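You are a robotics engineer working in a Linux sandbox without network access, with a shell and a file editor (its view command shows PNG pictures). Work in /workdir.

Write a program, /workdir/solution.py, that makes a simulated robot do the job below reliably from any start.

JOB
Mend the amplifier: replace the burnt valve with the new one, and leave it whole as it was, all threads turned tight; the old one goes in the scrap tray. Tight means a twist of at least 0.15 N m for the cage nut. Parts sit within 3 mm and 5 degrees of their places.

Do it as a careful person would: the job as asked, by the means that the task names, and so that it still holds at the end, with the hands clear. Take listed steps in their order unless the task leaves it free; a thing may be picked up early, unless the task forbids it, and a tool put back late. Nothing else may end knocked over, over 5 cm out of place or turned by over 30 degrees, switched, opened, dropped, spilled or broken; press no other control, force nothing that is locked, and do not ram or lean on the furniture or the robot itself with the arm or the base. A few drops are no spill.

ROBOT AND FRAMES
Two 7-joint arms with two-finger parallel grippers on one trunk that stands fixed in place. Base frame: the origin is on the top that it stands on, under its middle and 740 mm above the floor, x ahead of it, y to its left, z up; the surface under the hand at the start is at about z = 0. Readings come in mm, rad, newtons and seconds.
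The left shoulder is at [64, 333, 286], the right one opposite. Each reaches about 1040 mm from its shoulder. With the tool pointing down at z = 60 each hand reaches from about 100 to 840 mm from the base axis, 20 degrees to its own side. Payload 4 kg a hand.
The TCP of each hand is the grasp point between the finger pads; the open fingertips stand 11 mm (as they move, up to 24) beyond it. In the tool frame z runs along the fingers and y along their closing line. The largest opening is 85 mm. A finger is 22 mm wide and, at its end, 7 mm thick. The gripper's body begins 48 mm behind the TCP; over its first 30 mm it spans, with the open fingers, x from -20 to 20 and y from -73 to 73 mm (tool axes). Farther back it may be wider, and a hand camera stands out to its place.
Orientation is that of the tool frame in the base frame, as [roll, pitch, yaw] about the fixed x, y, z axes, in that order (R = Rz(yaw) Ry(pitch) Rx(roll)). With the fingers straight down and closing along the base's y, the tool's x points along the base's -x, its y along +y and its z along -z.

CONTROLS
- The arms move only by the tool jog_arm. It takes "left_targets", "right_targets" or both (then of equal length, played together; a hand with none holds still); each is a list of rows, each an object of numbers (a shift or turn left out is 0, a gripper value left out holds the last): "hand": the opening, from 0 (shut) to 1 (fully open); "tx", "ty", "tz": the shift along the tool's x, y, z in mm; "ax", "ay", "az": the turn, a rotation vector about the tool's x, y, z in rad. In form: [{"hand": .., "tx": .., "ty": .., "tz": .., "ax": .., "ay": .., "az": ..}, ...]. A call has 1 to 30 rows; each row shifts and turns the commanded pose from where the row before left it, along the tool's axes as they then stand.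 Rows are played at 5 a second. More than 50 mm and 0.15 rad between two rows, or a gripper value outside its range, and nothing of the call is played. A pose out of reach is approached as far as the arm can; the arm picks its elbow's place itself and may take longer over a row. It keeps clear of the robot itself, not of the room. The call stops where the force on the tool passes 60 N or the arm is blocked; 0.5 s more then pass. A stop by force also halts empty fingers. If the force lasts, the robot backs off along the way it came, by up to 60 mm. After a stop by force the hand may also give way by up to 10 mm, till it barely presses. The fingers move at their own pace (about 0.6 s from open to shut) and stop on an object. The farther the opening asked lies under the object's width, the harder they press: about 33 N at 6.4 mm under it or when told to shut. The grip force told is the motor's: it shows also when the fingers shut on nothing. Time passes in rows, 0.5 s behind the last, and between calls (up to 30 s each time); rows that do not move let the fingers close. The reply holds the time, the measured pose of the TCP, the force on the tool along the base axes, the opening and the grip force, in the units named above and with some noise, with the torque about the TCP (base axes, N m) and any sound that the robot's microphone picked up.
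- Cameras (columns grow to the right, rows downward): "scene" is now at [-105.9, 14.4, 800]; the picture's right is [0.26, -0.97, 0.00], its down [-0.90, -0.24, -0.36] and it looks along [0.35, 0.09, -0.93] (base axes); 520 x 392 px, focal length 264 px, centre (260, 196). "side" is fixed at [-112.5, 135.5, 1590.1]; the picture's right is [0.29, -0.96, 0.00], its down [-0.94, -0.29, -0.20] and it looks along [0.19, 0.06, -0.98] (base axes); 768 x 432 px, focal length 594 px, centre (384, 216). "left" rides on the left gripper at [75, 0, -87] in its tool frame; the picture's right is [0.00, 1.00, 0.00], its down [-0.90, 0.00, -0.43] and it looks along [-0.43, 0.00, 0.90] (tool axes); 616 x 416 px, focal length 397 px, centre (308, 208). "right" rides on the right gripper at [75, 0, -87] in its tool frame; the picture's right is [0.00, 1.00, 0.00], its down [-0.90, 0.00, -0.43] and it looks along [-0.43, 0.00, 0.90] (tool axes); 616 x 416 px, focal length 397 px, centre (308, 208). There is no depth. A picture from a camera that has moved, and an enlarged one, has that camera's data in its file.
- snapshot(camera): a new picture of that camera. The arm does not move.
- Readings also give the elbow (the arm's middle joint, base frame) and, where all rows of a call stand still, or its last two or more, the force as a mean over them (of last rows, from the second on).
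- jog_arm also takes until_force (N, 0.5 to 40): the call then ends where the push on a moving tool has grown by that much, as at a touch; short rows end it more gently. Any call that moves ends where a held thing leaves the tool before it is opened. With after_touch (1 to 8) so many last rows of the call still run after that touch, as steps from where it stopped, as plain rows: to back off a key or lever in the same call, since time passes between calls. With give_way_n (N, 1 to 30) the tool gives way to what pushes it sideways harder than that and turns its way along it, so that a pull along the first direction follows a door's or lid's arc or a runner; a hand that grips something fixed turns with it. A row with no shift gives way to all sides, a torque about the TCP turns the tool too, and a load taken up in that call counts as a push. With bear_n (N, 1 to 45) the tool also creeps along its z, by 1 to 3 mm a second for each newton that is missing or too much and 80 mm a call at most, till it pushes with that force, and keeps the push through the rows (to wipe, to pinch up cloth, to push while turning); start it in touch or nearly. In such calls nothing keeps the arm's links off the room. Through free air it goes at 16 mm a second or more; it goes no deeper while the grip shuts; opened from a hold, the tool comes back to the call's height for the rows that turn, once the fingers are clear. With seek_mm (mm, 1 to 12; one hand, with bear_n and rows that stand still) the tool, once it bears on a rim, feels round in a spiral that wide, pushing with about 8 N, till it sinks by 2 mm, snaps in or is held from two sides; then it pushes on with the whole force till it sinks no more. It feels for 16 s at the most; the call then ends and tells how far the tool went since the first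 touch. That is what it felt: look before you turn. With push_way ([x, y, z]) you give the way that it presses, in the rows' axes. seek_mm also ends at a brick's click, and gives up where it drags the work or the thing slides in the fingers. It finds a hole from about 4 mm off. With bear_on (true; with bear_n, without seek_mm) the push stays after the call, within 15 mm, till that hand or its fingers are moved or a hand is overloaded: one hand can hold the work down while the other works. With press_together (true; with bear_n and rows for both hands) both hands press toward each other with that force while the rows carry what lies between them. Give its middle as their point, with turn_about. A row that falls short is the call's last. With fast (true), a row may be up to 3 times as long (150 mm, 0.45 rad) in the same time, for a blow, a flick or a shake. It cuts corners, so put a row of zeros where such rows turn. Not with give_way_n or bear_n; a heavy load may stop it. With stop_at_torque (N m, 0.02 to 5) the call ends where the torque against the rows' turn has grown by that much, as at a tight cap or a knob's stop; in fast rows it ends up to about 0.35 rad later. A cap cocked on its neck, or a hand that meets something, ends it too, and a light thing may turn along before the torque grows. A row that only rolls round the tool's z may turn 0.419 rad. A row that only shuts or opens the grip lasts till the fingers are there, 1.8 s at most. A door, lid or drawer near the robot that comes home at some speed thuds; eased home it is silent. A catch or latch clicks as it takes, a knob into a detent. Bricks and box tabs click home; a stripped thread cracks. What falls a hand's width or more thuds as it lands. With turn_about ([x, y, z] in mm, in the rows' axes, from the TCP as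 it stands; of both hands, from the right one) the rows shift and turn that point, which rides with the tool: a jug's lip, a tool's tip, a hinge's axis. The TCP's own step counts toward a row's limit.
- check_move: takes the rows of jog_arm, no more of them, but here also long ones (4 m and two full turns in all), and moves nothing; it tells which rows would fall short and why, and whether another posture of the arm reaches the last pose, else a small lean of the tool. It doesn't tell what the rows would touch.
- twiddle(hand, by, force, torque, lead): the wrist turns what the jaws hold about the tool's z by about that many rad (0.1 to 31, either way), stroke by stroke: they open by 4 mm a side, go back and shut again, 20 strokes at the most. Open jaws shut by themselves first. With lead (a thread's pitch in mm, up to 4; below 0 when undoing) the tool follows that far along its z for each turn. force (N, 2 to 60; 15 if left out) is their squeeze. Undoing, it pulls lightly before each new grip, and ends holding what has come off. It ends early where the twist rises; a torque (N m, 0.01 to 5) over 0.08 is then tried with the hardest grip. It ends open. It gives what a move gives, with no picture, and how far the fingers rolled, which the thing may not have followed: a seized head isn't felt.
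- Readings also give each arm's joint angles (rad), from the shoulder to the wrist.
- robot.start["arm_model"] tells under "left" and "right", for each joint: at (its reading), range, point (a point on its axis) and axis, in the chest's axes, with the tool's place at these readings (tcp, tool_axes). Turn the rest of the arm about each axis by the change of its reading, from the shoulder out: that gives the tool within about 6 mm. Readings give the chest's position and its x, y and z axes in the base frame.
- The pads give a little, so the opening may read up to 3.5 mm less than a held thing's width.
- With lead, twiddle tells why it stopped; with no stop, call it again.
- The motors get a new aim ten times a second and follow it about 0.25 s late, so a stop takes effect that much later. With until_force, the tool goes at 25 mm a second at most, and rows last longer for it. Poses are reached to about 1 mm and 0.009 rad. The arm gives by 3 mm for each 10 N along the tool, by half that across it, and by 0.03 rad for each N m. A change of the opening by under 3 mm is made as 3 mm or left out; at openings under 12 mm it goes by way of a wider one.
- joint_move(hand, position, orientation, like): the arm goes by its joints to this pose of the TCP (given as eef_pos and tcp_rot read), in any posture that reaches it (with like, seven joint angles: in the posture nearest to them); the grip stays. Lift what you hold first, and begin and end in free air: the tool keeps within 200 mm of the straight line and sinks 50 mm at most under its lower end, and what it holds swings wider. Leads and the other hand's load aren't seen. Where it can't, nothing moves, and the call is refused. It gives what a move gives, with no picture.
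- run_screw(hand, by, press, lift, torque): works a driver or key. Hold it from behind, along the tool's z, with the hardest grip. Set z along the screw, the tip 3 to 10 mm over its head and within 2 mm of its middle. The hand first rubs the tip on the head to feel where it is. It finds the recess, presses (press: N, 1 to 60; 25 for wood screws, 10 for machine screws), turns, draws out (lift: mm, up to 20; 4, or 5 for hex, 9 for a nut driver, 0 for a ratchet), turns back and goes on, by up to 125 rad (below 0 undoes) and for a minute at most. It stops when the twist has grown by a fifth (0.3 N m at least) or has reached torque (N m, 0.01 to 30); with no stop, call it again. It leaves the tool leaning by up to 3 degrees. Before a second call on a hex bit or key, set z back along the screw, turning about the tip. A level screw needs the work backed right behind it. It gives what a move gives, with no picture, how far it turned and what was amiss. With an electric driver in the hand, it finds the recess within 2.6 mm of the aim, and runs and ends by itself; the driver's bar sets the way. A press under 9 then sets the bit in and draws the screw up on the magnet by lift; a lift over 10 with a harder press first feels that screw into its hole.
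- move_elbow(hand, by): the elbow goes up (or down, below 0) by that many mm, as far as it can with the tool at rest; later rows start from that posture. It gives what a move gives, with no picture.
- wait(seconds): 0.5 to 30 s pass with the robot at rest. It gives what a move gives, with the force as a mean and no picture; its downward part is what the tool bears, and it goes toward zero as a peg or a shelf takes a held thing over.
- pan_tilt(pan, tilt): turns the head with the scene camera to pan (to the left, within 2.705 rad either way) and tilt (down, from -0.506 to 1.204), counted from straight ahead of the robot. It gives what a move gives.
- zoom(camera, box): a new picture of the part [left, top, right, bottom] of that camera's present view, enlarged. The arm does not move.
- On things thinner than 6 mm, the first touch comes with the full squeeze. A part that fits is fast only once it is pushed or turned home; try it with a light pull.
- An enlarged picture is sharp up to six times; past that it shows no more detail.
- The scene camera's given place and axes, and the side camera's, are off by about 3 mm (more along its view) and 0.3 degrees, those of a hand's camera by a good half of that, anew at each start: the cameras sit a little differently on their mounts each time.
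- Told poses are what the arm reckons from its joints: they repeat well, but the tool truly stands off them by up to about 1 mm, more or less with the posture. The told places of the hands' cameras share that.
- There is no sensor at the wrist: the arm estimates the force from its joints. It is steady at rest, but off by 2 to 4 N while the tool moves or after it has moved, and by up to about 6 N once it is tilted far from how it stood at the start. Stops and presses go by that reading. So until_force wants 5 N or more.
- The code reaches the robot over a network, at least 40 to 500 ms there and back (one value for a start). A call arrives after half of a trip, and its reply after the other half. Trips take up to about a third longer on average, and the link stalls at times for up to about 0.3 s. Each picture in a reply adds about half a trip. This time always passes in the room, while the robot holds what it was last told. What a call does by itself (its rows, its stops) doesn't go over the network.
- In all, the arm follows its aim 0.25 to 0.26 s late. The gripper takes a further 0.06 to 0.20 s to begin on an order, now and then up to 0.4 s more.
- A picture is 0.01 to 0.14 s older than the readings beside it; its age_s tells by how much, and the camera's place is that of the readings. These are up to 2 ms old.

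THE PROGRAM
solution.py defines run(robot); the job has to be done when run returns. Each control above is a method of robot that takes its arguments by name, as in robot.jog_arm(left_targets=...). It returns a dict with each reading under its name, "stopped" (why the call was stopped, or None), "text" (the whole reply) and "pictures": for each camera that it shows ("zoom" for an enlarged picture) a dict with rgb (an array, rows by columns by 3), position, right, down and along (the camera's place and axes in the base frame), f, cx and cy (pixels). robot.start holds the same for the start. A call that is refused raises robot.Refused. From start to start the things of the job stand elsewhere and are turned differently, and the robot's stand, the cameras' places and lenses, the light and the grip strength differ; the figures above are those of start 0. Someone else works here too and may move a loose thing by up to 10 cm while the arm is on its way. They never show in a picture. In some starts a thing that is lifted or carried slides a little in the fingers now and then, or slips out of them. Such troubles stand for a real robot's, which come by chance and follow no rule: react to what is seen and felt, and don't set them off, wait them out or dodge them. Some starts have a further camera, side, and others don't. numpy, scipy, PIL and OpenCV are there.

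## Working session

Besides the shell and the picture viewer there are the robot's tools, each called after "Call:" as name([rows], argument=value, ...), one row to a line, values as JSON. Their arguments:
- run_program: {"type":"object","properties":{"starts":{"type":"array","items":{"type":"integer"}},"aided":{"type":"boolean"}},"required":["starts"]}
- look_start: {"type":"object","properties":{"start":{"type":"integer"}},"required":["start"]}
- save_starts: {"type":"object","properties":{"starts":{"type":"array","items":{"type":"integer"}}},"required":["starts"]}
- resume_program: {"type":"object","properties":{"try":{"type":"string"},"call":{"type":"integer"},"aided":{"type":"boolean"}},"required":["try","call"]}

Start 0 reads:
clock: 0.0
left_eef_pos: [297.9, 229.8, 475.8]
left_tcp_rot: [-3.142, 0.0, -3.142]
left_ft_force: [0.0, 0.0, -0.1]
left_moment: [0.01, 0.02, 0.02]
left_gripper_width: 85.1
left_finger_force: 0.0
left_joint angles: [0.967, -0.138, 0.463, 1.429, 0.063, 1.834, 2.651]
left_elbow: [34.2, 379.0, 703.0]
right_eef_pos: [373.7, -42.6, 474.0]
right_tcp_rot: [3.14, 0.0, 3.141]
right_ft_force: [0.0, -0.1, 0.2]
right_moment: [0.0, 0.01, 0.02]
right_gripper_width: 85.1
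right_finger_force: 0.1
right_joint angles: [0.738, 0.304, 0.0, 0.955, 0.0, 1.881, 2.403]
right_elbow: [157.2, -248.8, 686.8]
chest position: [0.1, 0.0, 285.7]
chest axes: [[1.0, 0.0, 0.0], [0.0, 1.0, 0.0], [0.0, 0.0, 1.0]]
head pan, tilt: [0.26, 1.201]
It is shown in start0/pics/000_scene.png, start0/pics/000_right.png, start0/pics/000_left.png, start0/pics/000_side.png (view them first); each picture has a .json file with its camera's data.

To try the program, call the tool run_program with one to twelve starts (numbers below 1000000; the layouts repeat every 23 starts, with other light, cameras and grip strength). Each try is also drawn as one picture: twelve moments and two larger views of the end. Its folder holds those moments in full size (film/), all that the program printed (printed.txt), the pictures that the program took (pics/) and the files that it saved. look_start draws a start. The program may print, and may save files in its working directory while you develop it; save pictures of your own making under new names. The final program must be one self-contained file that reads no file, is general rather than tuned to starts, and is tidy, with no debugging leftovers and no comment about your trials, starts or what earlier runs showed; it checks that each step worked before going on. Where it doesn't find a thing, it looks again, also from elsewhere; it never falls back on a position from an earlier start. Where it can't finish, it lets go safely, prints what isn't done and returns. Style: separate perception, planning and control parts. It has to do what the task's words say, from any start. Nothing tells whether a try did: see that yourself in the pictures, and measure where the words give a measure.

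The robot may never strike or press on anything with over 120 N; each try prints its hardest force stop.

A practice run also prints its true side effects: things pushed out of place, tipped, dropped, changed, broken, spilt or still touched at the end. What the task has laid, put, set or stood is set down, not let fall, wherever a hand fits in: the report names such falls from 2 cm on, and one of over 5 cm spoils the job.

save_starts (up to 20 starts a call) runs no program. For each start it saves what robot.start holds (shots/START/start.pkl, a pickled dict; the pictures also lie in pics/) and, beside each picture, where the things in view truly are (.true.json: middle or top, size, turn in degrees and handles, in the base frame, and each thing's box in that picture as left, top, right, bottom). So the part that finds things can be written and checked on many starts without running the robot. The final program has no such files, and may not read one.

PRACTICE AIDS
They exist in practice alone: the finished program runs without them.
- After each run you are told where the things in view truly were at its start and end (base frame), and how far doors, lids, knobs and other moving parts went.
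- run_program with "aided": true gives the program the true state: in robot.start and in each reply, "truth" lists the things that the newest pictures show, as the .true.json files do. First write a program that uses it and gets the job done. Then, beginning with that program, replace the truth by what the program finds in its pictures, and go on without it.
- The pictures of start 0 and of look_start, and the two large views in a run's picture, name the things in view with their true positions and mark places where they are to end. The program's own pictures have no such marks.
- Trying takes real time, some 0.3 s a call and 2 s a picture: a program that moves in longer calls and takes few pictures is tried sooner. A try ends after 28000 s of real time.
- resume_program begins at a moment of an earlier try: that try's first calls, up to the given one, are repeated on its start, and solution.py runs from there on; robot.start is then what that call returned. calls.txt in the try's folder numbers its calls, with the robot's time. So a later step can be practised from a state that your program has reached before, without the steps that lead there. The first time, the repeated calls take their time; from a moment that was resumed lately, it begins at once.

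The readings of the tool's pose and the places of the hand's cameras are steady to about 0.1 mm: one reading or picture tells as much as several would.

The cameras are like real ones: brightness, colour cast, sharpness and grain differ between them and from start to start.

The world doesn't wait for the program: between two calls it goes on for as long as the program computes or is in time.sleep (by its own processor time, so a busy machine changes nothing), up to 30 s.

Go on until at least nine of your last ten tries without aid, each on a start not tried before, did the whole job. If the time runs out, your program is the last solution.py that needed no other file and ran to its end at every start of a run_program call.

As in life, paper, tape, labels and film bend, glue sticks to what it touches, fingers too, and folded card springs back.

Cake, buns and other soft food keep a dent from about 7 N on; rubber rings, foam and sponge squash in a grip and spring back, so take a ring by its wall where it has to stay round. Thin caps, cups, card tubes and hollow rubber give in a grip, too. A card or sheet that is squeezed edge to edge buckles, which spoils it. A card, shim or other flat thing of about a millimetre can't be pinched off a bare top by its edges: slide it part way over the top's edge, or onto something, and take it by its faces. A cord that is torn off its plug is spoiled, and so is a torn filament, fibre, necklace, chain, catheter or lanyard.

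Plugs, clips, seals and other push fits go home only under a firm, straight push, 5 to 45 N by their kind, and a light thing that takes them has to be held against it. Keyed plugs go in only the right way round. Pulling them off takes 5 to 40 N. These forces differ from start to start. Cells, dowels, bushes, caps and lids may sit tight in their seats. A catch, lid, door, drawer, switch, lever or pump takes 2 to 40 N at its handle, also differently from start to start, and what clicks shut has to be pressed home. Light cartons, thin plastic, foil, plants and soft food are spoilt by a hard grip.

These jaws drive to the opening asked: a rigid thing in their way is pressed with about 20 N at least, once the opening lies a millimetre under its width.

```bash
cd /workdir; ls -laR . | head -50; for f in start0/pics/*.json; do echo $f; cat $f; echo; done; nproc; python3 -V
```

```text
.:
total 16
drwxr-xr-x  4 agent agent 4096 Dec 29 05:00 .
drwxr-xr-x 22 root  root  4096 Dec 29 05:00 ..
drwxr-xr-x  2 agent agent 4096 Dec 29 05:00 pics
drwxr-xr-x  3 agent agent 4096 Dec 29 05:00 start0

./pics:
total 8
drwxr-xr-x 2 agent agent 4096 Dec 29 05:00 .
drwxr-xr-x 4 agent agent 4096 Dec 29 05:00 ..

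./start0:
total 12
drwxr-xr-x 3 agent agent 4096 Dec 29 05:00 .
drwxr-xr-x 4 agent agent 4096 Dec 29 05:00 ..
drwxr-xr-x 2 agent agent 4096 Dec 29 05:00 pics

./start0/pics:
total 1372
drwxr-xr-x 2 agent agent   4096 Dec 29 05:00 .
drwxr-xr-x 3 agent agent   4096 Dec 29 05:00 ..
-rw-r--r-- 1 agent agent    192 Jan  1  1970 000_left.json
-rw-r--r-- 1 agent agent 317374 Jan  1  1970 000_left.png
-rw-r--r-- 1 agent agent    193 Jan  1  1970 000_right.json
-rw-r--r-- 1 agent agent 248373 Jan  1  1970 000_right.png
-rw-r--r-- 1 agent agent    193 Jan  1  1970 000_scene.json
-rw-r--r-- 1 agent agent 333965 Jan  1  1970 000_scene.png
-rw-r--r-- 1 agent agent    196 Jan  1  1970 000_side.json
-rw-r--r-- 1 agent agent 473213 Jan  1  1970 000_side.png
start0/pics/000_left.json
{"position": [222.7, 229.6, 563.4], "right": [-0.0004, 1.0, 0.0017], "down": [0.9034, -0.0004, 0.4288], "along": [0.4288, 0.0017, -0.9034], "f": 396.6, "cx": 308.0, "cy": 208.0, "age_s": 0.02}
start0/pics/000_right.json
{"position": [298.7, -43.2, 562.5], "right": [-0.0012, 1.0, 0.0029], "down": [0.9031, -0.0001, 0.4293], "along": [0.4293, 0.0031, -0.9031], "f": 396.6, "cx": 308.0, "cy": 208.0, "age_s": 0.039}
start0/pics/000_scene.json
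{"position": [-105.9, 14.4, 800.0], "right": [0.2567, -0.9665, 0.0], "down": [-0.9008, -0.2392, -0.3624], "along": [0.3502, 0.093, -0.932], "f": 263.7, "cx": 260.0, "cy": 196.0, "age_s": 0.031}
start0/pics/000_side.json
{"position": [-112.5, 135.5, 1590.1], "right": [0.2925, -0.9563, 0.0], "down": [-0.9362, -0.2863, -0.2036], "along": [0.1947, 0.0596, -0.979], "f": 593.5, "cx": 384.0, "cy": 216.0, "age_s": 0.052}
2
Python 3.13.15
```

View /workdir/start0/pics/000_scene.png

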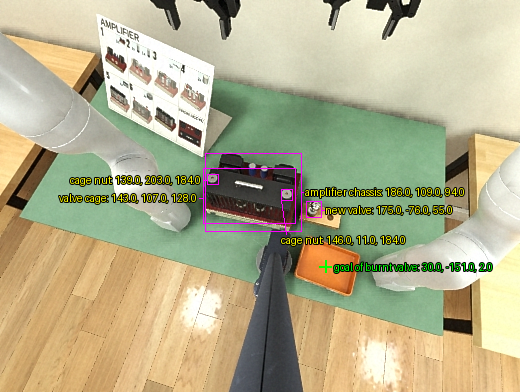

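View /workdir/start0/pics/000_right.png

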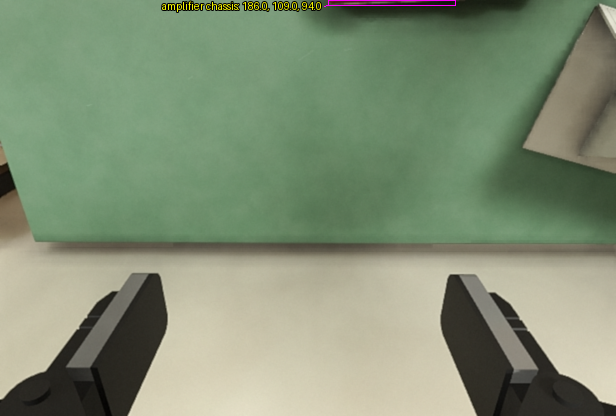

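View /workdir/start0/pics/000_left.png

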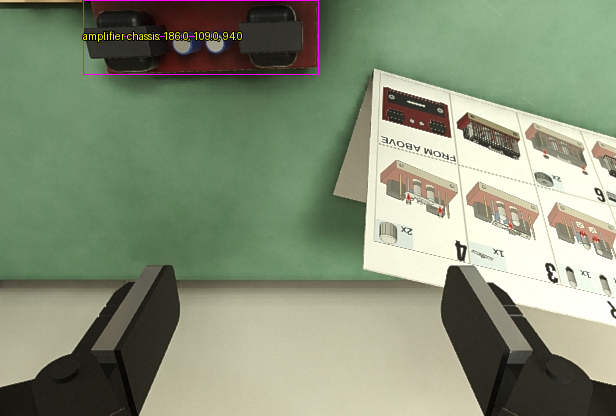

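View /workdir/start0/pics/000_side.png

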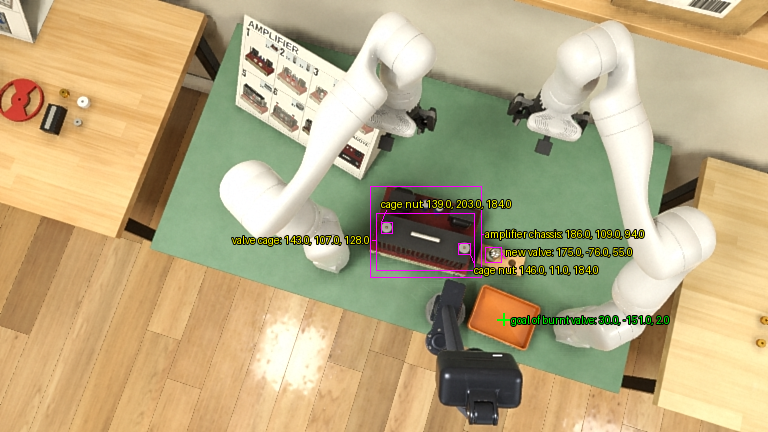

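Call:
save_starts(starts=[0,1,2,3,4,5,6,7,8,9,10,11,12,13,14,15,16,17,18,19])

```text
shots/0: start.pkl, pics/000_scene.true.json, pics/000_right.true.json, pics/000_left.true.json, pics/000_side.true.json
shots/1: start.pkl, pics/000_scene.true.json, pics/000_right.true.json, pics/000_left.true.json, pics/000_side.true.json
shots/2: start.pkl, pics/000_scene.true.json, pics/000_right.true.json, pics/000_left.true.json, pics/000_side.true.json
shots/3: start.pkl, pics/000_scene.true.json, pics/000_right.true.json, pics/000_left.true.json, pics/000_side.true.json
shots/4: start.pkl, pics/000_scene.true.json, pics/000_right.true.json, pics/000_left.true.json, pics/000_side.true.json
shots/5: start.pkl, pics/000_scene.true.json, pics/000_right.true.json, pics/000_left.true.json, pics/000_side.true.json
shots/6: start.pkl, pics/000_scene.true.json, pics/000_right.true.json, pics/000_left.true.json, pics/000_side.true.json
shots/7: start.pkl, pics/000_scene.true.json, pics/000_right.true.json, pics/000_left.true.json, pics/000_side.true.json
shots/8: start.pkl, pics/000_scene.true.json, pics/000_right.true.json, pics/000_left.true.json, pics/000_side.true.json
shots/9: start.pkl, pics/000_scene.true.json, pics/000_right.true.json, pics/000_left.true.json, pics/000_side.true.json
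shots/10: start.pkl, pics/000_scene.true.json, pics/000_right.true.json, pics/000_left.true.json, pics/000_side.true.json
shots/11: start.pkl, pics/000_scene.true.json, pics/000_right.true.json, pics/000_left.true.json, pics/000_side.true.json
shots/12: start.pkl, pics/000_scene.true.json, pics/000_right.true.json, pics/000_left.true.json, pics/000_side.true.json
shots/13: start.pkl, pics/000_scene.true.json, pics/000_right.true.json, pics/000_left.true.json, pics/000_side.true.json
shots/14: start.pkl, pics/000_scene.true.json, pics/000_right.true.json, pics/000_left.true.json, pics/000_side.true.json
shots/15: start.pkl, pics/000_scene.true.json, pics/000_right.true.json, pics/000_left.true.json, pics/000_side.true.json
shots/16: start.pkl, pics/000_scene.true.json, pics/000_right.true.json, pics/000_left.true.json, pics/000_side.true.json
shots/17: start.pkl, pics/000_scene.true.json, pics/000_right.true.json, pics/000_left.true.json, pics/000_side.true.json
shots/18: start.pkl, pics/000_scene.true.json, pics/000_right.true.json, pics/000_left.true.json, pics/000_side.true.json
shots/19: start.pkl, pics/000_scene.true.json, pics/000_right.true.json, pics/000_left.true.json, pics/000_side.true.json
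```

Call:
save_starts(starts=[20,21,22])

```text
shots/20: start.pkl, pics/000_scene.true.json, pics/000_right.true.json, pics/000_left.true.json, pics/000_side.true.json
shots/21: start.pkl, pics/000_scene.true.json, pics/000_right.true.json, pics/000_left.true.json, pics/000_side.true.json
shots/22: start.pkl, pics/000_scene.true.json, pics/000_right.true.json, pics/000_left.true.json, pics/000_side.true.json
```

```bash
cd /workdir; ls shots/0 shots/0/pics; cat shots/0/pics/000_scene.true.json; echo; python3 -c "
import pickle
d=pickle.load(open('shots/0/start.pkl','rb'))
for k,v in d.items():
    if k=='pictures':
        for c,p in v.items(): print(c,{a:(b.shape if a=='rgb' else b) for a,b in p.items()})
    else: print(k,repr(v))
"
```

```text
shots/0:
pics
start.pkl

shots/0/pics:
000_left.json
000_left.png
000_left.true.json
000_right.json
000_right.png
000_right.true.json
000_scene.json
000_scene.png
000_scene.true.json
000_side.json
000_side.png
000_side.true.json
{"time_s": 0.0, "things": [{"name": "amplifier chassis", "centre": [186.0, 109.0, 94.0], "size": [260.0, 184.0, 188.0], "yaw": -88.0, "tilt": 0, "foot_top_z": [0.0, 188.0], "box": [205, 153, 301, 231]}, {"name": "valve cage", "centre": [143.0, 107.0, 128.0], "size": [226.0, 68.0, 145.0], "yaw": -88.0, "tilt": 0, "foot_top_z": [55.0, 200.0], "box": [203, 168, 295, 223]}, {"name": "new valve", "centre": [175.0, -76.0, 55.0], "size": [31.0, 31.0, 90.0], "yaw": -180.0, "tilt": 0, "foot_top_z": [10.0, 100.0], "box": [306, 201, 321, 217]}, {"name": "cage nut", "centre": [139.0, 203.0, 184.0], "size": [25.0, 24.0, 15.0], "yaw": -88.0, "tilt": 0, "foot_top_z": [176.0, 191.0], "box": [207, 174, 218, 184]}, {"name": "cage nut", "centre": [146.0, 11.0, 184.0], "size": [25.0, 24.0, 15.0], "yaw": -88.0, "tilt":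 0, "foot_top_z": [176.0, 191.0], "box": [281, 189, 292, 200]}, {"name": "scrap tray", "top": [30.0, -151.0, 2.0], "size": [150.0, 110.0], "yaw": -95.0}]}
stopped None
text 'clock: 0.0\nleft_eef_pos: [297.9, 229.8, 475.8]\nleft_tcp_rot: [-3.142, 0.0, -3.142]\nleft_ft_force: [0.0, 0.0, -0.1]\nleft_moment: [0.01, 0.02, 0.02]\nleft_gripper_width: 85.1\nleft_finger_force: 0.0\nleft_joint angles: [0.967, -0.138, 0.463, 1.429, 0.063, 1.834, 2.651]\nleft_elbow: [34.2, 379.0, 703.0]\nright_eef_pos: [373.7, -42.6, 474.0]\nright_tcp_rot: [3.14, 0.0, 3.141]\nright_ft_force: [0.0, -0.1, 0.2]\nright_moment: [0.0, 0.01, 0.02]\nright_gripper_width: 85.1\nright_finger_force: 0.1\nright_joint angles: [0.738, 0.304, 0.0, 0.955, 0.0, 1.881, 2.403]\nright_elbow: [157.2, -248.8, 686.8]\nchest position: [0.1, 0.0, 285.7]\nchest axes: [[1.0, 0.0, 0.0], [0.0, 1.0, 0.0], [0.0, 0.0, 1.0]]\nhead pan, tilt: [0.26, 1.201]'
clock 0.0
left_eef_pos [297.9, 229.8, 475.8]
left_tcp_rot [-3.142, 0.0, -3.142]
left_ft_force [0.0, 0.0, -0.1]
left_moment [0.01, 0.02, 0.02]
left_gripper_width 85.1
left_finger_force 0.0
left_joint angles [0.967, -0.138, 0.463, 1.429, 0.063, 1.834, 2.651]
left_elbow [34.2, 379.0, 703.0]
right_eef_pos [373.7, -42.6, 474.0]
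right_tcp_rot [3.14, 0.0, 3.141]
right_ft_force [0.0, -0.1, 0.2]
right_moment [0.0, 0.01, 0.02]
right_gripper_width 85.1
right_finger_force 0.1
right_joint angles [0.738, 0.304, 0.0, 0.955, 0.0, 1.881, 2.403]
right_elbow [157.2, -248.8, 686.8]
chest position [0.1, 0.0, 285.7]
chest axes [[1.0, 0.0, 0.0], [0.0, 1.0, 0.0], [0.0, 0.0, 1.0]]
head pan, tilt [0.26, 1.201]
scene {'position': array([-105.9,   14.4,  800. ]), 'right': array([ 0.2567, -0.9665,  0.    ]), 'down': array([-0.9008, -0.2392, -0.3624]), 'along': array([ 0.3502,  0.093 , -0.932 ]), 'f': 263.7, 'cx': 260.0, 'cy': 196.0, 'age_s': 0.031, 'rgb': (392, 520, 3)}
right {'position': array([298.7, -43.2, 562.5]), 'right': array([-0.0012,  1.    ,  0.0029]), 'down': array([ 9.031e-01, -1.000e-04,  4.293e-01]), 'along': array([ 0.4293,  0.0031, -0.9031]), 'f': 396.6, 'cx': 308.0, 'cy': 208.0, 'age_s': 0.039, 'rgb': (416, 616, 3)}
left {'position': array([222.7, 229.6, 563.4]), 'right': array([-4.0e-04,  1.0e+00,  1.7e-03]), 'down': array([ 9.034e-01, -4.000e-04,  4.288e-01]), 'along': array([ 0.4288,  0.0017, -0.9034]), 'f': 396.6, 'cx': 308.0, 'cy': 208.0, 'age_s': 0.02, 'rgb': (416, 616, 3)}
side {'position': array([-112.5,  135.5, 1590.1]), 'right': array([ 0.2925, -0.9563,  0.    ]), 'down': array([-0.9362, -0.2863, -0.2036]), 'along': array([ 0.1947,  0.0596, -0.979 ]), 'f': 593.5, 'cx': 384.0, 'cy': 216.0, 'age_s': 0.052, 'rgb': (432, 768, 3)}
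arm_model {'left': {'at': [0.96674, -0.1384, 0.46234, 1.4303, 0.06353, 1.83504, 2.65046], 'range': [[-3.05433, 3.05433], [-2.19911, 2.19911], [-3.05433, 3.05433], [0.03491, 2.53073], [-3.05433, 3.05433], [-2.04204, 2.04204], [-3.05433, 3.05433]], 'point': [[60.0, 330.0, -128.3], [64.4, 333.1, 0.0], [53.2, 360.6, 208.4], [33.6, 378.9, 417.2], [207.9, 278.4, 472.0], [297.9, 230.0, 499.6], [297.8, 229.8, 332.2]], 'axis': [[0.0, 0.0, -1.0], [0.8231, 0.568, 0.0], [-0.0784, 0.1136, 0.9904], [0.4858, 0.8719, -0.0616], [0.851, -0.4557, 0.2611], [0.4721, 0.8815, -0.0003], [-0.0003, -0.0002, -1.0]], 'slides': [False, False, False, False, False, False, False], 'tcp': [297.8, 229.7, 190.1], 'tool_axes': [[-1.0, 0.0005, 0.0003], [0.0005, 1.0, -0.0002], [-0.0003, -0.0002, -1.0]]}, 'right': {'at': [0.7388, 0.30439, 0.0007, 0.95435, -0.00052, 1.88199, 2.40349], 'range': [[-3.05433, 3.05433], [-2.19911, 2.19911], [-3.05433, 3.05433], [0.03491, 2.53073], [-3.05433, 3.05433], [-2.04204, 2.04204], [-3.05433, 3.05433]], 'point': [[60.0, -330.0, -128.3], [63.6, -334.0, 0.0], [114.5, -296.2, 200.7], [156.9, -249.0, 401.4], [299.3, -110.8, 465.4], [373.8, -42.9, 498.0], [373.7, -42.6, 330.5]], 'axis': [[0.0, 0.0, 1.0], [-0.6734, 0.7393, 0.0], [-0.2216, -0.2018, -0.954], [-0.6729, 0.7398, -0.0002], [-0.704, -0.6404, -0.3071], [-0.673, 0.7396, 0.0003], [-0.0005, -0.0009, 1.0]], 'slides': [False, False, False, False, False, False, False], 'tcp': [373.8, -42.5, 188.5], 'tool_axes': [[-1.0, -0.0002, -0.0005], [-0.0002, 1.0, 0.0009], [0.0005, 0.0009, -1.0]]}}
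```

```bash
cd /workdir; python3 -c "
import pickle,json,glob
import numpy as np
from PIL import Image
for s in range(23):
    d=pickle.load(open(f'shots/{s}/start.pkl','rb'))
    t=json.load(open(f'shots/{s}/pics/000_scene.true.json'))
    print(s,list(d['pictures']),d['left_eef_pos'],d['right_eef_pos'],d['chest position'],d['head pan, tilt'],d['pictures']['scene']['position'],d['pictures']['scene']['f'],d['pictures']['left']['f'], d['pictures']['scene']['rgb'].shape,d['pictures']['left']['rgb'].shape)
    for x in t['things']:
        print('    ',x['name'],x.get('centre',x.get('top')),x['size'],x['yaw'])
ims=[pickle.load(open(f'shots/{s}/start.pkl','rb'))['pictures']['scene']['rgb'] for s in range(23)]
for k in range(2):
    W=Image.new('RGB',(520*4,392*3))
    for i,im in enumerate(ims[k*12:k*12+12]):
        W.paste(Image.fromarray(im),(520*(i%4),392*(i//4)))
    W.save(f'/tmp/m{k}.png')
"
```

```text
0 ['scene', 'right', 'left', 'side'] [297.9, 229.8, 475.8] [373.7, -42.6, 474.0] [0.1, 0.0, 285.7] [0.26, 1.201] [-105.9   14.4  800. ] 263.7 396.6 (392, 520, 3) (416, 616, 3)
     amplifier chassis [186.0, 109.0, 94.0] [260.0, 184.0, 188.0] -88.0
     valve cage [143.0, 107.0, 128.0] [226.0, 68.0, 145.0] -88.0
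     new valve [175.0, -76.0, 55.0] [31.0, 31.0, 90.0] -180.0
     cage nut [139.0, 203.0, 184.0] [25.0, 24.0, 15.0] -88.0
     cage nut [146.0, 11.0, 184.0] [25.0, 24.0, 15.0] -88.0
     scrap tray [30.0, -151.0, 2.0] [150.0, 110.0] -95.0
1 ['scene', 'right', 'left', 'side'] [297.1, 231.0, 458.3] [373.2, -47.3, 347.9] [-0.0, 0.1, 285.7] [-0.037, 1.124] [-98.7  -2.2 804.4] 252.9 396.6 (392, 520, 3) (416, 616, 3)
     amplifier chassis [240.0, 167.0, 94.0] [260.0, 184.0, 188.0] -93.0
     valve cage [197.0, 170.0, 128.0] [226.0, 68.0, 145.0] -93.0
     new valve [244.0, -89.0, 55.0] [31.0, 31.0, 90.0] -171.0
     cage nut [203.0, 266.0, 184.0] [25.0, 24.0, 15.0] -93.0
     cage nut [192.0, 74.0, 184.0] [25.0, 24.0, 15.0] -93.0
     burnt valve [196.0, 142.0, 102.0] [31.0, 31.0, 90.0] -93.0
     scrap tray [56.0, -156.0, 2.0] [150.0, 110.0] -108.0
     valve stand [249.0, -118.0, 11.0] [120.0, 54.0, 22.0] -81.0
2 ['scene', 'right', 'left', 'side'] [277.2, 254.6, 447.9] [371.3, -60.9, 388.3] [-0.0, -0.1, 285.9] [0.291, 1.201] [-106.4   16.1  799.9] 214.7 396.6 (392, 520, 3) (416, 616, 3)
     amplifier chassis [229.0, 157.0, 94.0] [260.0, 184.0, 188.0] -97.0
     valve cage [186.0, 162.0, 128.0] [226.0, 68.0, 145.0] -97.0
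     new valve [313.0, -66.0, 55.0] [31.0, 31.0, 90.0] 156.0
     cage nut [197.0, 257.0, 184.0] [25.0, 24.0, 15.0] -97.0
     cage nut [175.0, 67.0, 184.0] [25.0, 24.0, 15.0] -97.0
     scrap tray [137.0, -133.0, 2.0] [150.0, 110.0] -67.0
     valve stand [301.0, -93.0, 11.0] [120.0, 54.0, 22.0] -114.0
3 ['scene', 'right', 'left', 'side'] [252.8, 278.5, 466.5] [375.6, -9.0, 457.6] [-0.1, 0.1, 285.7] [0.283, 1.159] [-103.5   16.6  802.3] 194.1 396.6 (392, 520, 3) (416, 616, 3)
     amplifier chassis [219.0, 158.0, 94.0] [260.0, 184.0, 188.0] -91.0
     valve cage [176.0, 158.0, 128.0] [226.0, 68.0, 145.0] -91.0
     good valve [176.0, 186.0, 102.0] [31.0, 31.0, 90.0] -91.0
     new valve [317.0, -95.0, 55.0] [31.0, 31.0, 90.0] -150.0
     cage nut [177.0, 254.0, 184.0] [25.0, 24.0, 15.0] -91.0
     cage nut [174.0, 62.0, 184.0] [25.0, 24.0, 15.0] -91.0
     burnt valve [175.0, 130.0, 102.0] [31.0, 31.0, 90.0] -91.0
     scrap tray [154.0, -98.0, 2.0] [150.0, 110.0] -108.0
4 ['scene', 'right', 'left', 'side'] [342.7, 307.4, 397.4] [375.6, -22.5, 406.7] [-0.0, 0.0, 285.8] [-0.295, 1.201] [-106.5  -16.2  799.9] 202.5 396.6 (392, 520, 3) (416, 616, 3)
     amplifier chassis [236.0, 142.0, 94.0] [260.0, 184.0, 188.0] -86.0
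     valve cage [193.0, 139.0, 128.0] [226.0, 68.0, 145.0] -86.0
     good valve [191.0, 167.0, 102.0] [31.0, 31.0, 90.0] -86.0
     new valve [208.0, -51.0, 55.0] [31.0, 31.0, 90.0] -142.0
     cage nut [186.0, 235.0, 184.0] [25.0, 24.0, 15.0] -86.0
     cage nut [200.0, 43.0, 184.0] [25.0, 24.0, 15.0] -86.0
     burnt valve [195.0, 111.0, 102.0] [31.0, 31.0, 90.0] -86.0
     scrap tray [40.0, -165.0, 2.0] [150.0, 110.0] -66.0
     amplifier leaflet [479.0, 481.0, 133.0] [420.0, 193.0, 265.0] -89.0
     valve stand [226.0, -74.0, 11.0] [120.0, 54.0, 22.0] -52.0
5 ['scene', 'right', 'left', 'side'] [345.3, 304.1, 424.2] [375.7, -1.3, 386.9] [-0.0, 0.0, 285.7] [0.22, 1.154] [-102.1   13.   802.7] 209.5 396.6 (392, 520, 3) (416, 616, 3)
     amplifier chassis [249.0, 149.0, 94.0] [260.0, 184.0, 188.0] -102.0
     valve cage [207.0, 158.0, 128.0] [226.0, 68.0, 145.0] -102.0
     new valve [260.0, -56.0, 55.0] [31.0, 31.0, 90.0] -159.0
     cage nut [227.0, 252.0, 184.0] [25.0, 24.0, 15.0] -102.0
     cage nut [187.0, 64.0, 184.0] [25.0, 24.0, 15.0] -102.0
     scrap tray [72.0, -178.0, 2.0] [150.0, 110.0] -101.0
     valve stand [270.0, -84.0, 11.0] [120.0, 54.0, 22.0] -69.0
     amplifier leaflet [500.0, 464.0, 133.0] [420.0, 193.0, 265.0] -91.0
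6 ['scene', 'right', 'left', 'side'] [431.7, 331.0, 378.8] [365.2, -90.2, 411.7] [0.1, -0.0, 285.9] [0.201, 1.201] [-105.2   11.3  800. ] 200.4 396.6 (392, 520, 3) (416, 616, 3)
     amplifier chassis [236.0, 134.0, 94.0] [260.0, 184.0, 188.0] -68.0
     valve cage [196.0, 118.0, 128.0] [226.0, 68.0, 145.0] -68.0
     new valve [271.0, -79.0, 55.0] [31.0, 31.0, 90.0] 152.0
     cage nut [160.0, 207.0, 184.0] [25.0, 24.0, 15.0] -68.0
     cage nut [232.0, 29.0, 184.0] [25.0, 24.0, 15.0] -68.0
     scrap tray [64.0, -166.0, 2.0] [150.0, 110.0] -59.0
     amplifier leaflet [465.0, 556.0, 133.0] [420.0, 193.0, 265.0] -77.0
     valve stand [257.0, -105.0, 11.0] [120.0, 54.0, 22.0] -118.0
7 ['scene', 'right', 'left', 'side'] [361.0, 106.1, 348.4] [305.6, -219.6, 464.5] [-0.0, -0.0, 285.6] [0.002, 1.082] [-9.560e+01  1.000e-01  8.071e+02] 215.2 396.6 (392, 520, 3) (416, 616, 3)
     amplifier chassis [181.0, 73.0, 94.0] [260.0, 184.0, 188.0] -92.0
     valve cage [138.0, 75.0, 128.0] [226.0, 68.0, 145.0] -92.0
     good valve [139.0, 103.0, 102.0] [31.0, 31.0, 90.0] -92.0
     new valve [208.0, -220.0, 55.0] [31.0, 31.0, 90.0] 165.0
     cage nut [141.0, 171.0, 184.0] [25.0, 24.0, 15.0] -92.0
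     cage nut [135.0, -21.0, 184.0] [25.0, 24.0, 15.0] -92.0
     burnt valve [137.0, 47.0, 102.0] [31.0, 31.0, 90.0] -92.0
     scrap tray [30.0, -180.0, 2.0] [150.0, 110.0] -93.0
     amplifier leaflet [414.0, 362.0, 133.0] [420.0, 193.0, 265.0] -93.0
8 ['scene', 'right', 'left', 'side'] [337.8, 166.6, 438.5] [354.0, -126.9, 445.6] [0.0, -0.0, 285.8] [0.241, 1.11] [-99.5  14.9 805.2] 256.6 396.6 (392, 520, 3) (416, 616, 3)
     amplifier chassis [182.0, 115.0, 94.0] [260.0, 184.0, 188.0] -98.0
     valve cage [139.0, 121.0, 128.0] [226.0, 68.0, 145.0] -98.0
     new valve [249.0, -175.0, 55.0] [31.0, 31.0, 90.0] -175.0
     cage nut [152.0, 217.0, 184.0] [25.0, 24.0, 15.0] -98.0
     cage nut [126.0, 26.0, 184.0] [25.0, 24.0, 15.0] -98.0
     scrap tray [75.0, -175.0, 2.0] [150.0, 110.0] -98.0
9 ['scene', 'right', 'left', 'side'] [292.0, 237.7, 456.8] [370.0, -66.5, 441.1] [0.1, 0.0, 285.9] [0.087, 1.115] [-98.2   5.4 804.9] 249.1 396.6 (392, 520, 3) (416, 616, 3)
     amplifier chassis [200.0, 134.0, 94.0] [260.0, 184.0, 188.0] -91.0
     valve cage [157.0, 135.0, 128.0] [226.0, 68.0, 145.0] -91.0
     new valve [338.0, -61.0, 55.0] [31.0, 31.0, 90.0] 180.0
     cage nut [159.0, 231.0, 184.0] [25.0, 24.0, 15.0] -91.0
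     cage nut [155.0, 39.0, 184.0] [25.0, 24.0, 15.0] -91.0
     scrap tray [53.0, -153.0, 2.0] [150.0, 110.0] -82.0
     valve stand [338.0, -91.0, 11.0] [120.0, 54.0, 22.0] -90.0
10 ['scene', 'right', 'left', 'side'] [317.1, 201.9, 391.2] [363.7, -96.4, 389.5] [-0.0, -0.1, 285.7] [-0.077, 1.152] [-100.7   -4.5  802.8] 233.5 396.6 (392, 520, 3) (416, 616, 3)
     amplifier chassis [219.0, 125.0, 94.0] [260.0, 184.0, 188.0] -98.0
     valve cage [176.0, 131.0, 128.0] [226.0, 68.0, 145.0] -98.0
     good valve [180.0, 159.0, 102.0] [31.0, 31.0, 90.0] -98.0
     new valve [280.0, -125.0, 55.0] [31.0, 31.0, 90.0] 171.0
     cage nut [189.0, 226.0, 184.0] [25.0, 24.0, 15.0] -98.0
     cage nut [164.0, 36.0, 184.0] [25.0, 24.0, 15.0] -98.0
     burnt valve [173.0, 103.0, 102.0] [31.0, 31.0, 90.0] -98.0
     scrap tray [135.0, -132.0, 2.0] [150.0, 110.0] -104.0
     valve stand [276.0, -155.0, 11.0] [120.0, 54.0, 22.0] -99.0
     amplifier leaflet [499.0, 396.0, 133.0] [420.0, 193.0, 265.0] -92.0
     scrap tray [135.0, -132.0, 18.0] [160.0, 120.0, 35.0] -104.0
11 ['scene', 'right', 'left', 'side'] [282.5, 249.2, 455.8] [374.6, -34.4, 348.3] [0.1, -0.0, 285.9] [0.258, 1.162] [-103.2   15.   802.2] 199.3 396.6 (392, 520, 3) (416, 616, 3)
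     amplifier chassis [189.0, 136.0, 94.0] [260.0, 184.0, 188.0] -92.0
     valve cage [146.0, 138.0, 128.0] [226.0, 68.0, 145.0] -92.0
     new valve [266.0, -85.0, 55.0] [31.0, 31.0, 90.0] 161.0
     cage nut [149.0, 234.0, 184.0] [25.0, 24.0, 15.0] -92.0
     cage nut [143.0, 42.0, 184.0] [25.0, 24.0, 15.0] -92.0
     scrap tray [66.0, -156.0, 2.0] [150.0, 110.0] -108.0
     valve stand [256.0, -113.0, 11.0] [120.0, 54.0, 22.0] -109.0
12 ['scene', 'right', 'left', 'side'] [439.1, 136.5, 348.1] [419.3, -189.3, 369.8] [0.1, -0.0, 286.0] [-0.232, 1.182] [-104.2  -13.2  801. ] 238.4 396.6 (392, 520, 3) (416, 616, 3)
     amplifier chassis [198.0, 72.0, 94.0] [260.0, 184.0, 188.0] -85.0
     valve cage [155.0, 68.0, 128.0] [226.0, 68.0, 145.0] -85.0
     new valve [189.0, -135.0, 55.0] [31.0, 31.0, 90.0] -175.0
     cage nut [147.0, 164.0, 184.0] [25.0, 24.0, 15.0] -85.0
     cage nut [163.0, -27.0, 184.0] [25.0, 24.0, 15.0] -85.0
     scrap tray [49.0, -179.0, 2.0] [150.0, 110.0] -101.0
     amplifier leaflet [455.0, 373.0, 133.0] [420.0, 193.0, 265.0] -102.0
     valve stand [192.0, -165.0, 11.0] [120.0, 54.0, 22.0] -85.0
13 ['scene', 'right', 'left', 'side'] [327.0, 185.5, 431.0] [356.5, -117.1, 438.9] [-0.0, -0.1, 285.8] [-0.131, 1.176] [-102.9   -7.5  801.3] 229.2 396.6 (392, 520, 3) (416, 616, 3)
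     amplifier chassis [210.0, 88.0, 94.0] [260.0, 184.0, 188.0] -94.0
     valve cage [168.0, 91.0, 128.0] [226.0, 68.0, 145.0] -94.0
     new valve [212.0, -121.0, 55.0] [31.0, 31.0, 90.0] -150.0
     cage nut [174.0, 187.0, 184.0] [25.0, 24.0, 15.0] -94.0
     cage nut [161.0, -5.0, 184.0] [25.0, 24.0, 15.0] -94.0
     scrap tray [57.0, -162.0, 2.0] [150.0, 110.0] -75.0
     valve stand [227.0, -147.0, 11.0] [120.0, 54.0, 22.0] -60.0
14 ['scene', 'right', 'left', 'side'] [296.7, 231.2, 474.8] [376.4, -6.8, 410.5] [0.1, 0.0, 285.8] [0.283, 1.162] [-103.6   16.5  802.1] 267.3 396.6 (392, 520, 3) (416, 616, 3)
     amplifier chassis [197.0, 143.0, 94.0] [260.0, 184.0, 188.0] -91.0
     valve cage [154.0, 143.0, 128.0] [226.0, 68.0, 145.0] -91.0
     new valve [344.0, -45.0, 55.0] [31.0, 31.0, 90.0] 167.0
     cage nut [156.0, 239.0, 184.0] [25.0, 24.0, 15.0] -91.0
     cage nut [153.0, 47.0, 184.0] [25.0, 24.0, 15.0] -91.0
     scrap tray [183.0, -127.0, 2.0] [150.0, 110.0] -96.0
     valve stand [337.0, -74.0, 11.0] [120.0, 54.0, 22.0] -103.0
     amplifier leaflet [417.0, 397.0, 133.0] [420.0, 193.0, 265.0] -89.0
15 ['scene', 'right', 'left', 'side'] [363.4, 96.4, 435.7] [352.0, -131.7, 431.8] [-0.1, -0.0, 285.8] [-0.086, 1.201] [-104.3   -4.8  800. ] 250.8 396.6 (392, 520, 3) (416, 616, 3)
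     amplifier chassis [204.0, 78.0, 94.0] [260.0, 184.0, 188.0] -90.0
     valve cage [161.0, 78.0, 128.0] [226.0, 68.0, 145.0] -90.0
     new valve [265.0, -171.0, 55.0] [31.0, 31.0, 90.0] -162.0
     cage nut [161.0, 174.0, 184.0] [25.0, 24.0, 15.0] -90.0
     cage nut [162.0, -18.0, 184.0] [25.0, 24.0, 15.0] -90.0
     scrap tray [53.0, -171.0, 2.0] [150.0, 110.0] -89.0
     valve stand [274.0, -200.0, 11.0] [120.0, 54.0, 22.0] -72.0
16 ['scene', 'right', 'left', 'side'] [412.3, 205.2, 369.8] [361.5, -105.9, 382.7] [0.1, 0.2, 285.8] [0.267, 1.201] [-106.    14.8  799.9] 240.3 396.6 (392, 520, 3) (416, 616, 3)
     amplifier chassis [170.0, 85.0, 94.0] [260.0, 184.0, 188.0] -83.0
     valve cage [127.0, 79.0, 128.0] [226.0, 68.0, 145.0] -83.0
     new valve [337.0, -5.0, 55.0] [31.0, 31.0, 90.0] 169.0
     cage nut [115.0, 175.0, 184.0] [25.0, 24.0, 15.0] -83.0
     cage nut [140.0, -16.0, 184.0] [25.0, 24.0, 15.0] -83.0
     scrap tray [39.0, -174.0, 2.0] [150.0, 110.0] -68.0
     valve stand [331.0, -34.0, 11.0] [120.0, 54.0, 22.0] -101.0
     amplifier leaflet [401.0, 508.0, 133.0] [420.0, 193.0, 265.0] -83.0
17 ['scene', 'right', 'left', 'side'] [302.6, 223.5, 463.3] [360.8, -107.5, 379.8] [0.2, 0.1, 286.0] [0.248, 1.073] [-97.   15.9 807.7] 247.8 396.6 (392, 520, 3) (416, 616, 3)
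     amplifier chassis [209.0, 110.0, 94.0] [260.0, 184.0, 188.0] -96.0
     valve cage [167.0, 114.0, 128.0] [226.0, 68.0, 145.0] -96.0
     good valve [169.0, 142.0, 102.0] [31.0, 31.0, 90.0] -96.0
     new valve [263.0, -95.0, 55.0] [31.0, 31.0, 90.0] 159.0
     cage nut [176.0, 210.0, 184.0] [25.0, 24.0, 15.0] -96.0
     cage nut [157.0, 19.0, 184.0] [25.0, 24.0, 15.0] -96.0
     burnt valve [164.0, 86.0, 102.0] [31.0, 31.0, 90.0] -96.0
     scrap tray [87.0, -180.0, 2.0] [150.0, 110.0] -93.0
     valve stand [252.0, -123.0, 11.0] [120.0, 54.0, 22.0] -111.0
18 ['scene', 'right', 'left', 'side'] [430.7, 331.9, 371.4] [358.7, -112.8, 423.4] [-0.0, 0.1, 285.8] [0.372, 1.096] [-100.9   23.1  806.2] 207.7 396.6 (392, 520, 3) (416, 616, 3)
     amplifier chassis [195.0, 115.0, 94.0] [260.0, 184.0, 188.0] -92.0
     valve cage [152.0, 117.0, 128.0] [226.0, 68.0, 145.0] -92.0
     new valve [260.0, -88.0, 55.0] [31.0, 31.0, 90.0] -164.0
     cage nut [155.0, 213.0, 184.0] [25.0, 24.0, 15.0] -92.0
     cage nut [148.0, 21.0, 184.0] [25.0, 24.0, 15.0] -92.0
     scrap tray [75.0, -159.0, 2.0] [150.0, 110.0] -78.0
     amplifier leaflet [451.0, 576.0, 133.0] [420.0, 193.0, 265.0] -91.0
     valve stand [269.0, -117.0, 11.0] [120.0, 54.0, 22.0] -74.0
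19 ['scene', 'right', 'left', 'side'] [325.8, 188.7, 425.4] [349.2, -138.2, 428.8] [0.0, 0.0, 285.8] [0.173, 1.201] [-104.9    9.6  799.9] 265.7 396.6 (392, 520, 3) (416, 616, 3)
     amplifier chassis [202.0, 85.0, 94.0] [260.0, 184.0, 188.0] -114.0
     valve cage [162.0, 102.0, 128.0] [226.0, 68.0, 145.0] -114.0
     new valve [246.0, -141.0, 55.0] [31.0, 31.0, 90.0] 164.0
     cage nut [201.0, 190.0, 184.0] [25.0, 24.0, 15.0] -114.0
     cage nut [124.0, 14.0, 184.0] [25.0, 24.0, 15.0] -114.0
     scrap tray [31.0, -180.0, 2.0] [150.0, 110.0] -84.0
     valve stand [238.0, -170.0, 11.0] [120.0, 54.0, 22.0] -106.0
20 ['scene', 'right', 'left', 'side'] [304.7, 220.2, 409.8] [374.1, -43.1, 446.0] [-0.1, 0.1, 285.8] [-0.241, 1.066] [-96.6 -15.6 808. ] 224.2 396.6 (392, 520, 3) (416, 616, 3)
     amplifier chassis [177.0, 113.0, 94.0] [260.0, 184.0, 188.0] -90.0
     valve cage [134.0, 114.0, 128.0] [226.0, 68.0, 145.0] -90.0
     new valve [377.0, -50.0, 55.0] [31.0, 31.0, 90.0] 149.0
     cage nut [134.0, 210.0, 184.0] [25.0, 24.0, 15.0] -90.0
     cage nut [133.0, 18.0, 184.0] [25.0, 24.0, 15.0] -90.0
     scrap tray [74.0, -174.0, 2.0] [150.0, 110.0] -94.0
     valve stand [361.0, -76.0, 11.0] [120.0, 54.0, 22.0] -121.0
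21 ['scene', 'right', 'left', 'side'] [315.3, 205.3, 431.7] [453.6, -74.7, 347.9] [-0.1, 0.0, 285.9] [-0.026, 1.171] [-101.9   -1.5  801.7] 207.7 396.6 (392, 520, 3) (416, 616, 3)
     amplifier chassis [192.0, 120.0, 94.0] [260.0, 184.0, 188.0] -73.0
     valve cage [151.0, 107.0, 128.0] [226.0, 68.0, 145.0] -73.0
     new valve [179.0, -135.0, 55.0] [31.0, 31.0, 90.0] -170.0
     cage nut [123.0, 198.0, 184.0] [25.0, 24.0, 15.0] -73.0
     cage nut [180.0, 15.0, 184.0] [25.0, 24.0, 15.0] -73.0
     scrap tray [61.0, -152.0, 2.0] [150.0, 110.0] -91.0
     valve stand [184.0, -165.0, 11.0] [120.0, 54.0, 22.0] -80.0
22 ['scene', 'right', 'left', 'side'] [335.4, 170.2, 382.2] [454.0, -76.3, 373.6] [-0.0, 0.1, 285.8] [0.318, 1.201] [-106.8   17.5  800. ] 266.2 396.6 (392, 520, 3) (416, 616, 3)
     amplifier chassis [214.0, 108.0, 94.0] [260.0, 184.0, 188.0] -107.0
     valve cage [173.0, 120.0, 128.0] [226.0, 68.0, 145.0] -107.0
     new valve [285.0, -131.0, 55.0] [31.0, 31.0, 90.0] -176.0
     cage nut [201.0, 212.0, 184.0] [25.0, 24.0, 15.0] -107.0
     cage nut [145.0, 28.0, 184.0] [25.0, 24.0, 15.0] -107.0
     scrap tray [90.0, -175.0, 2.0] [150.0, 110.0] -87.0
     valve stand [287.0, -161.0, 11.0] [120.0, 54.0, 22.0] -86.0
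     amplifier leaflet [465.0, 467.0, 133.0] [420.0, 193.0, 265.0] -89.0
```

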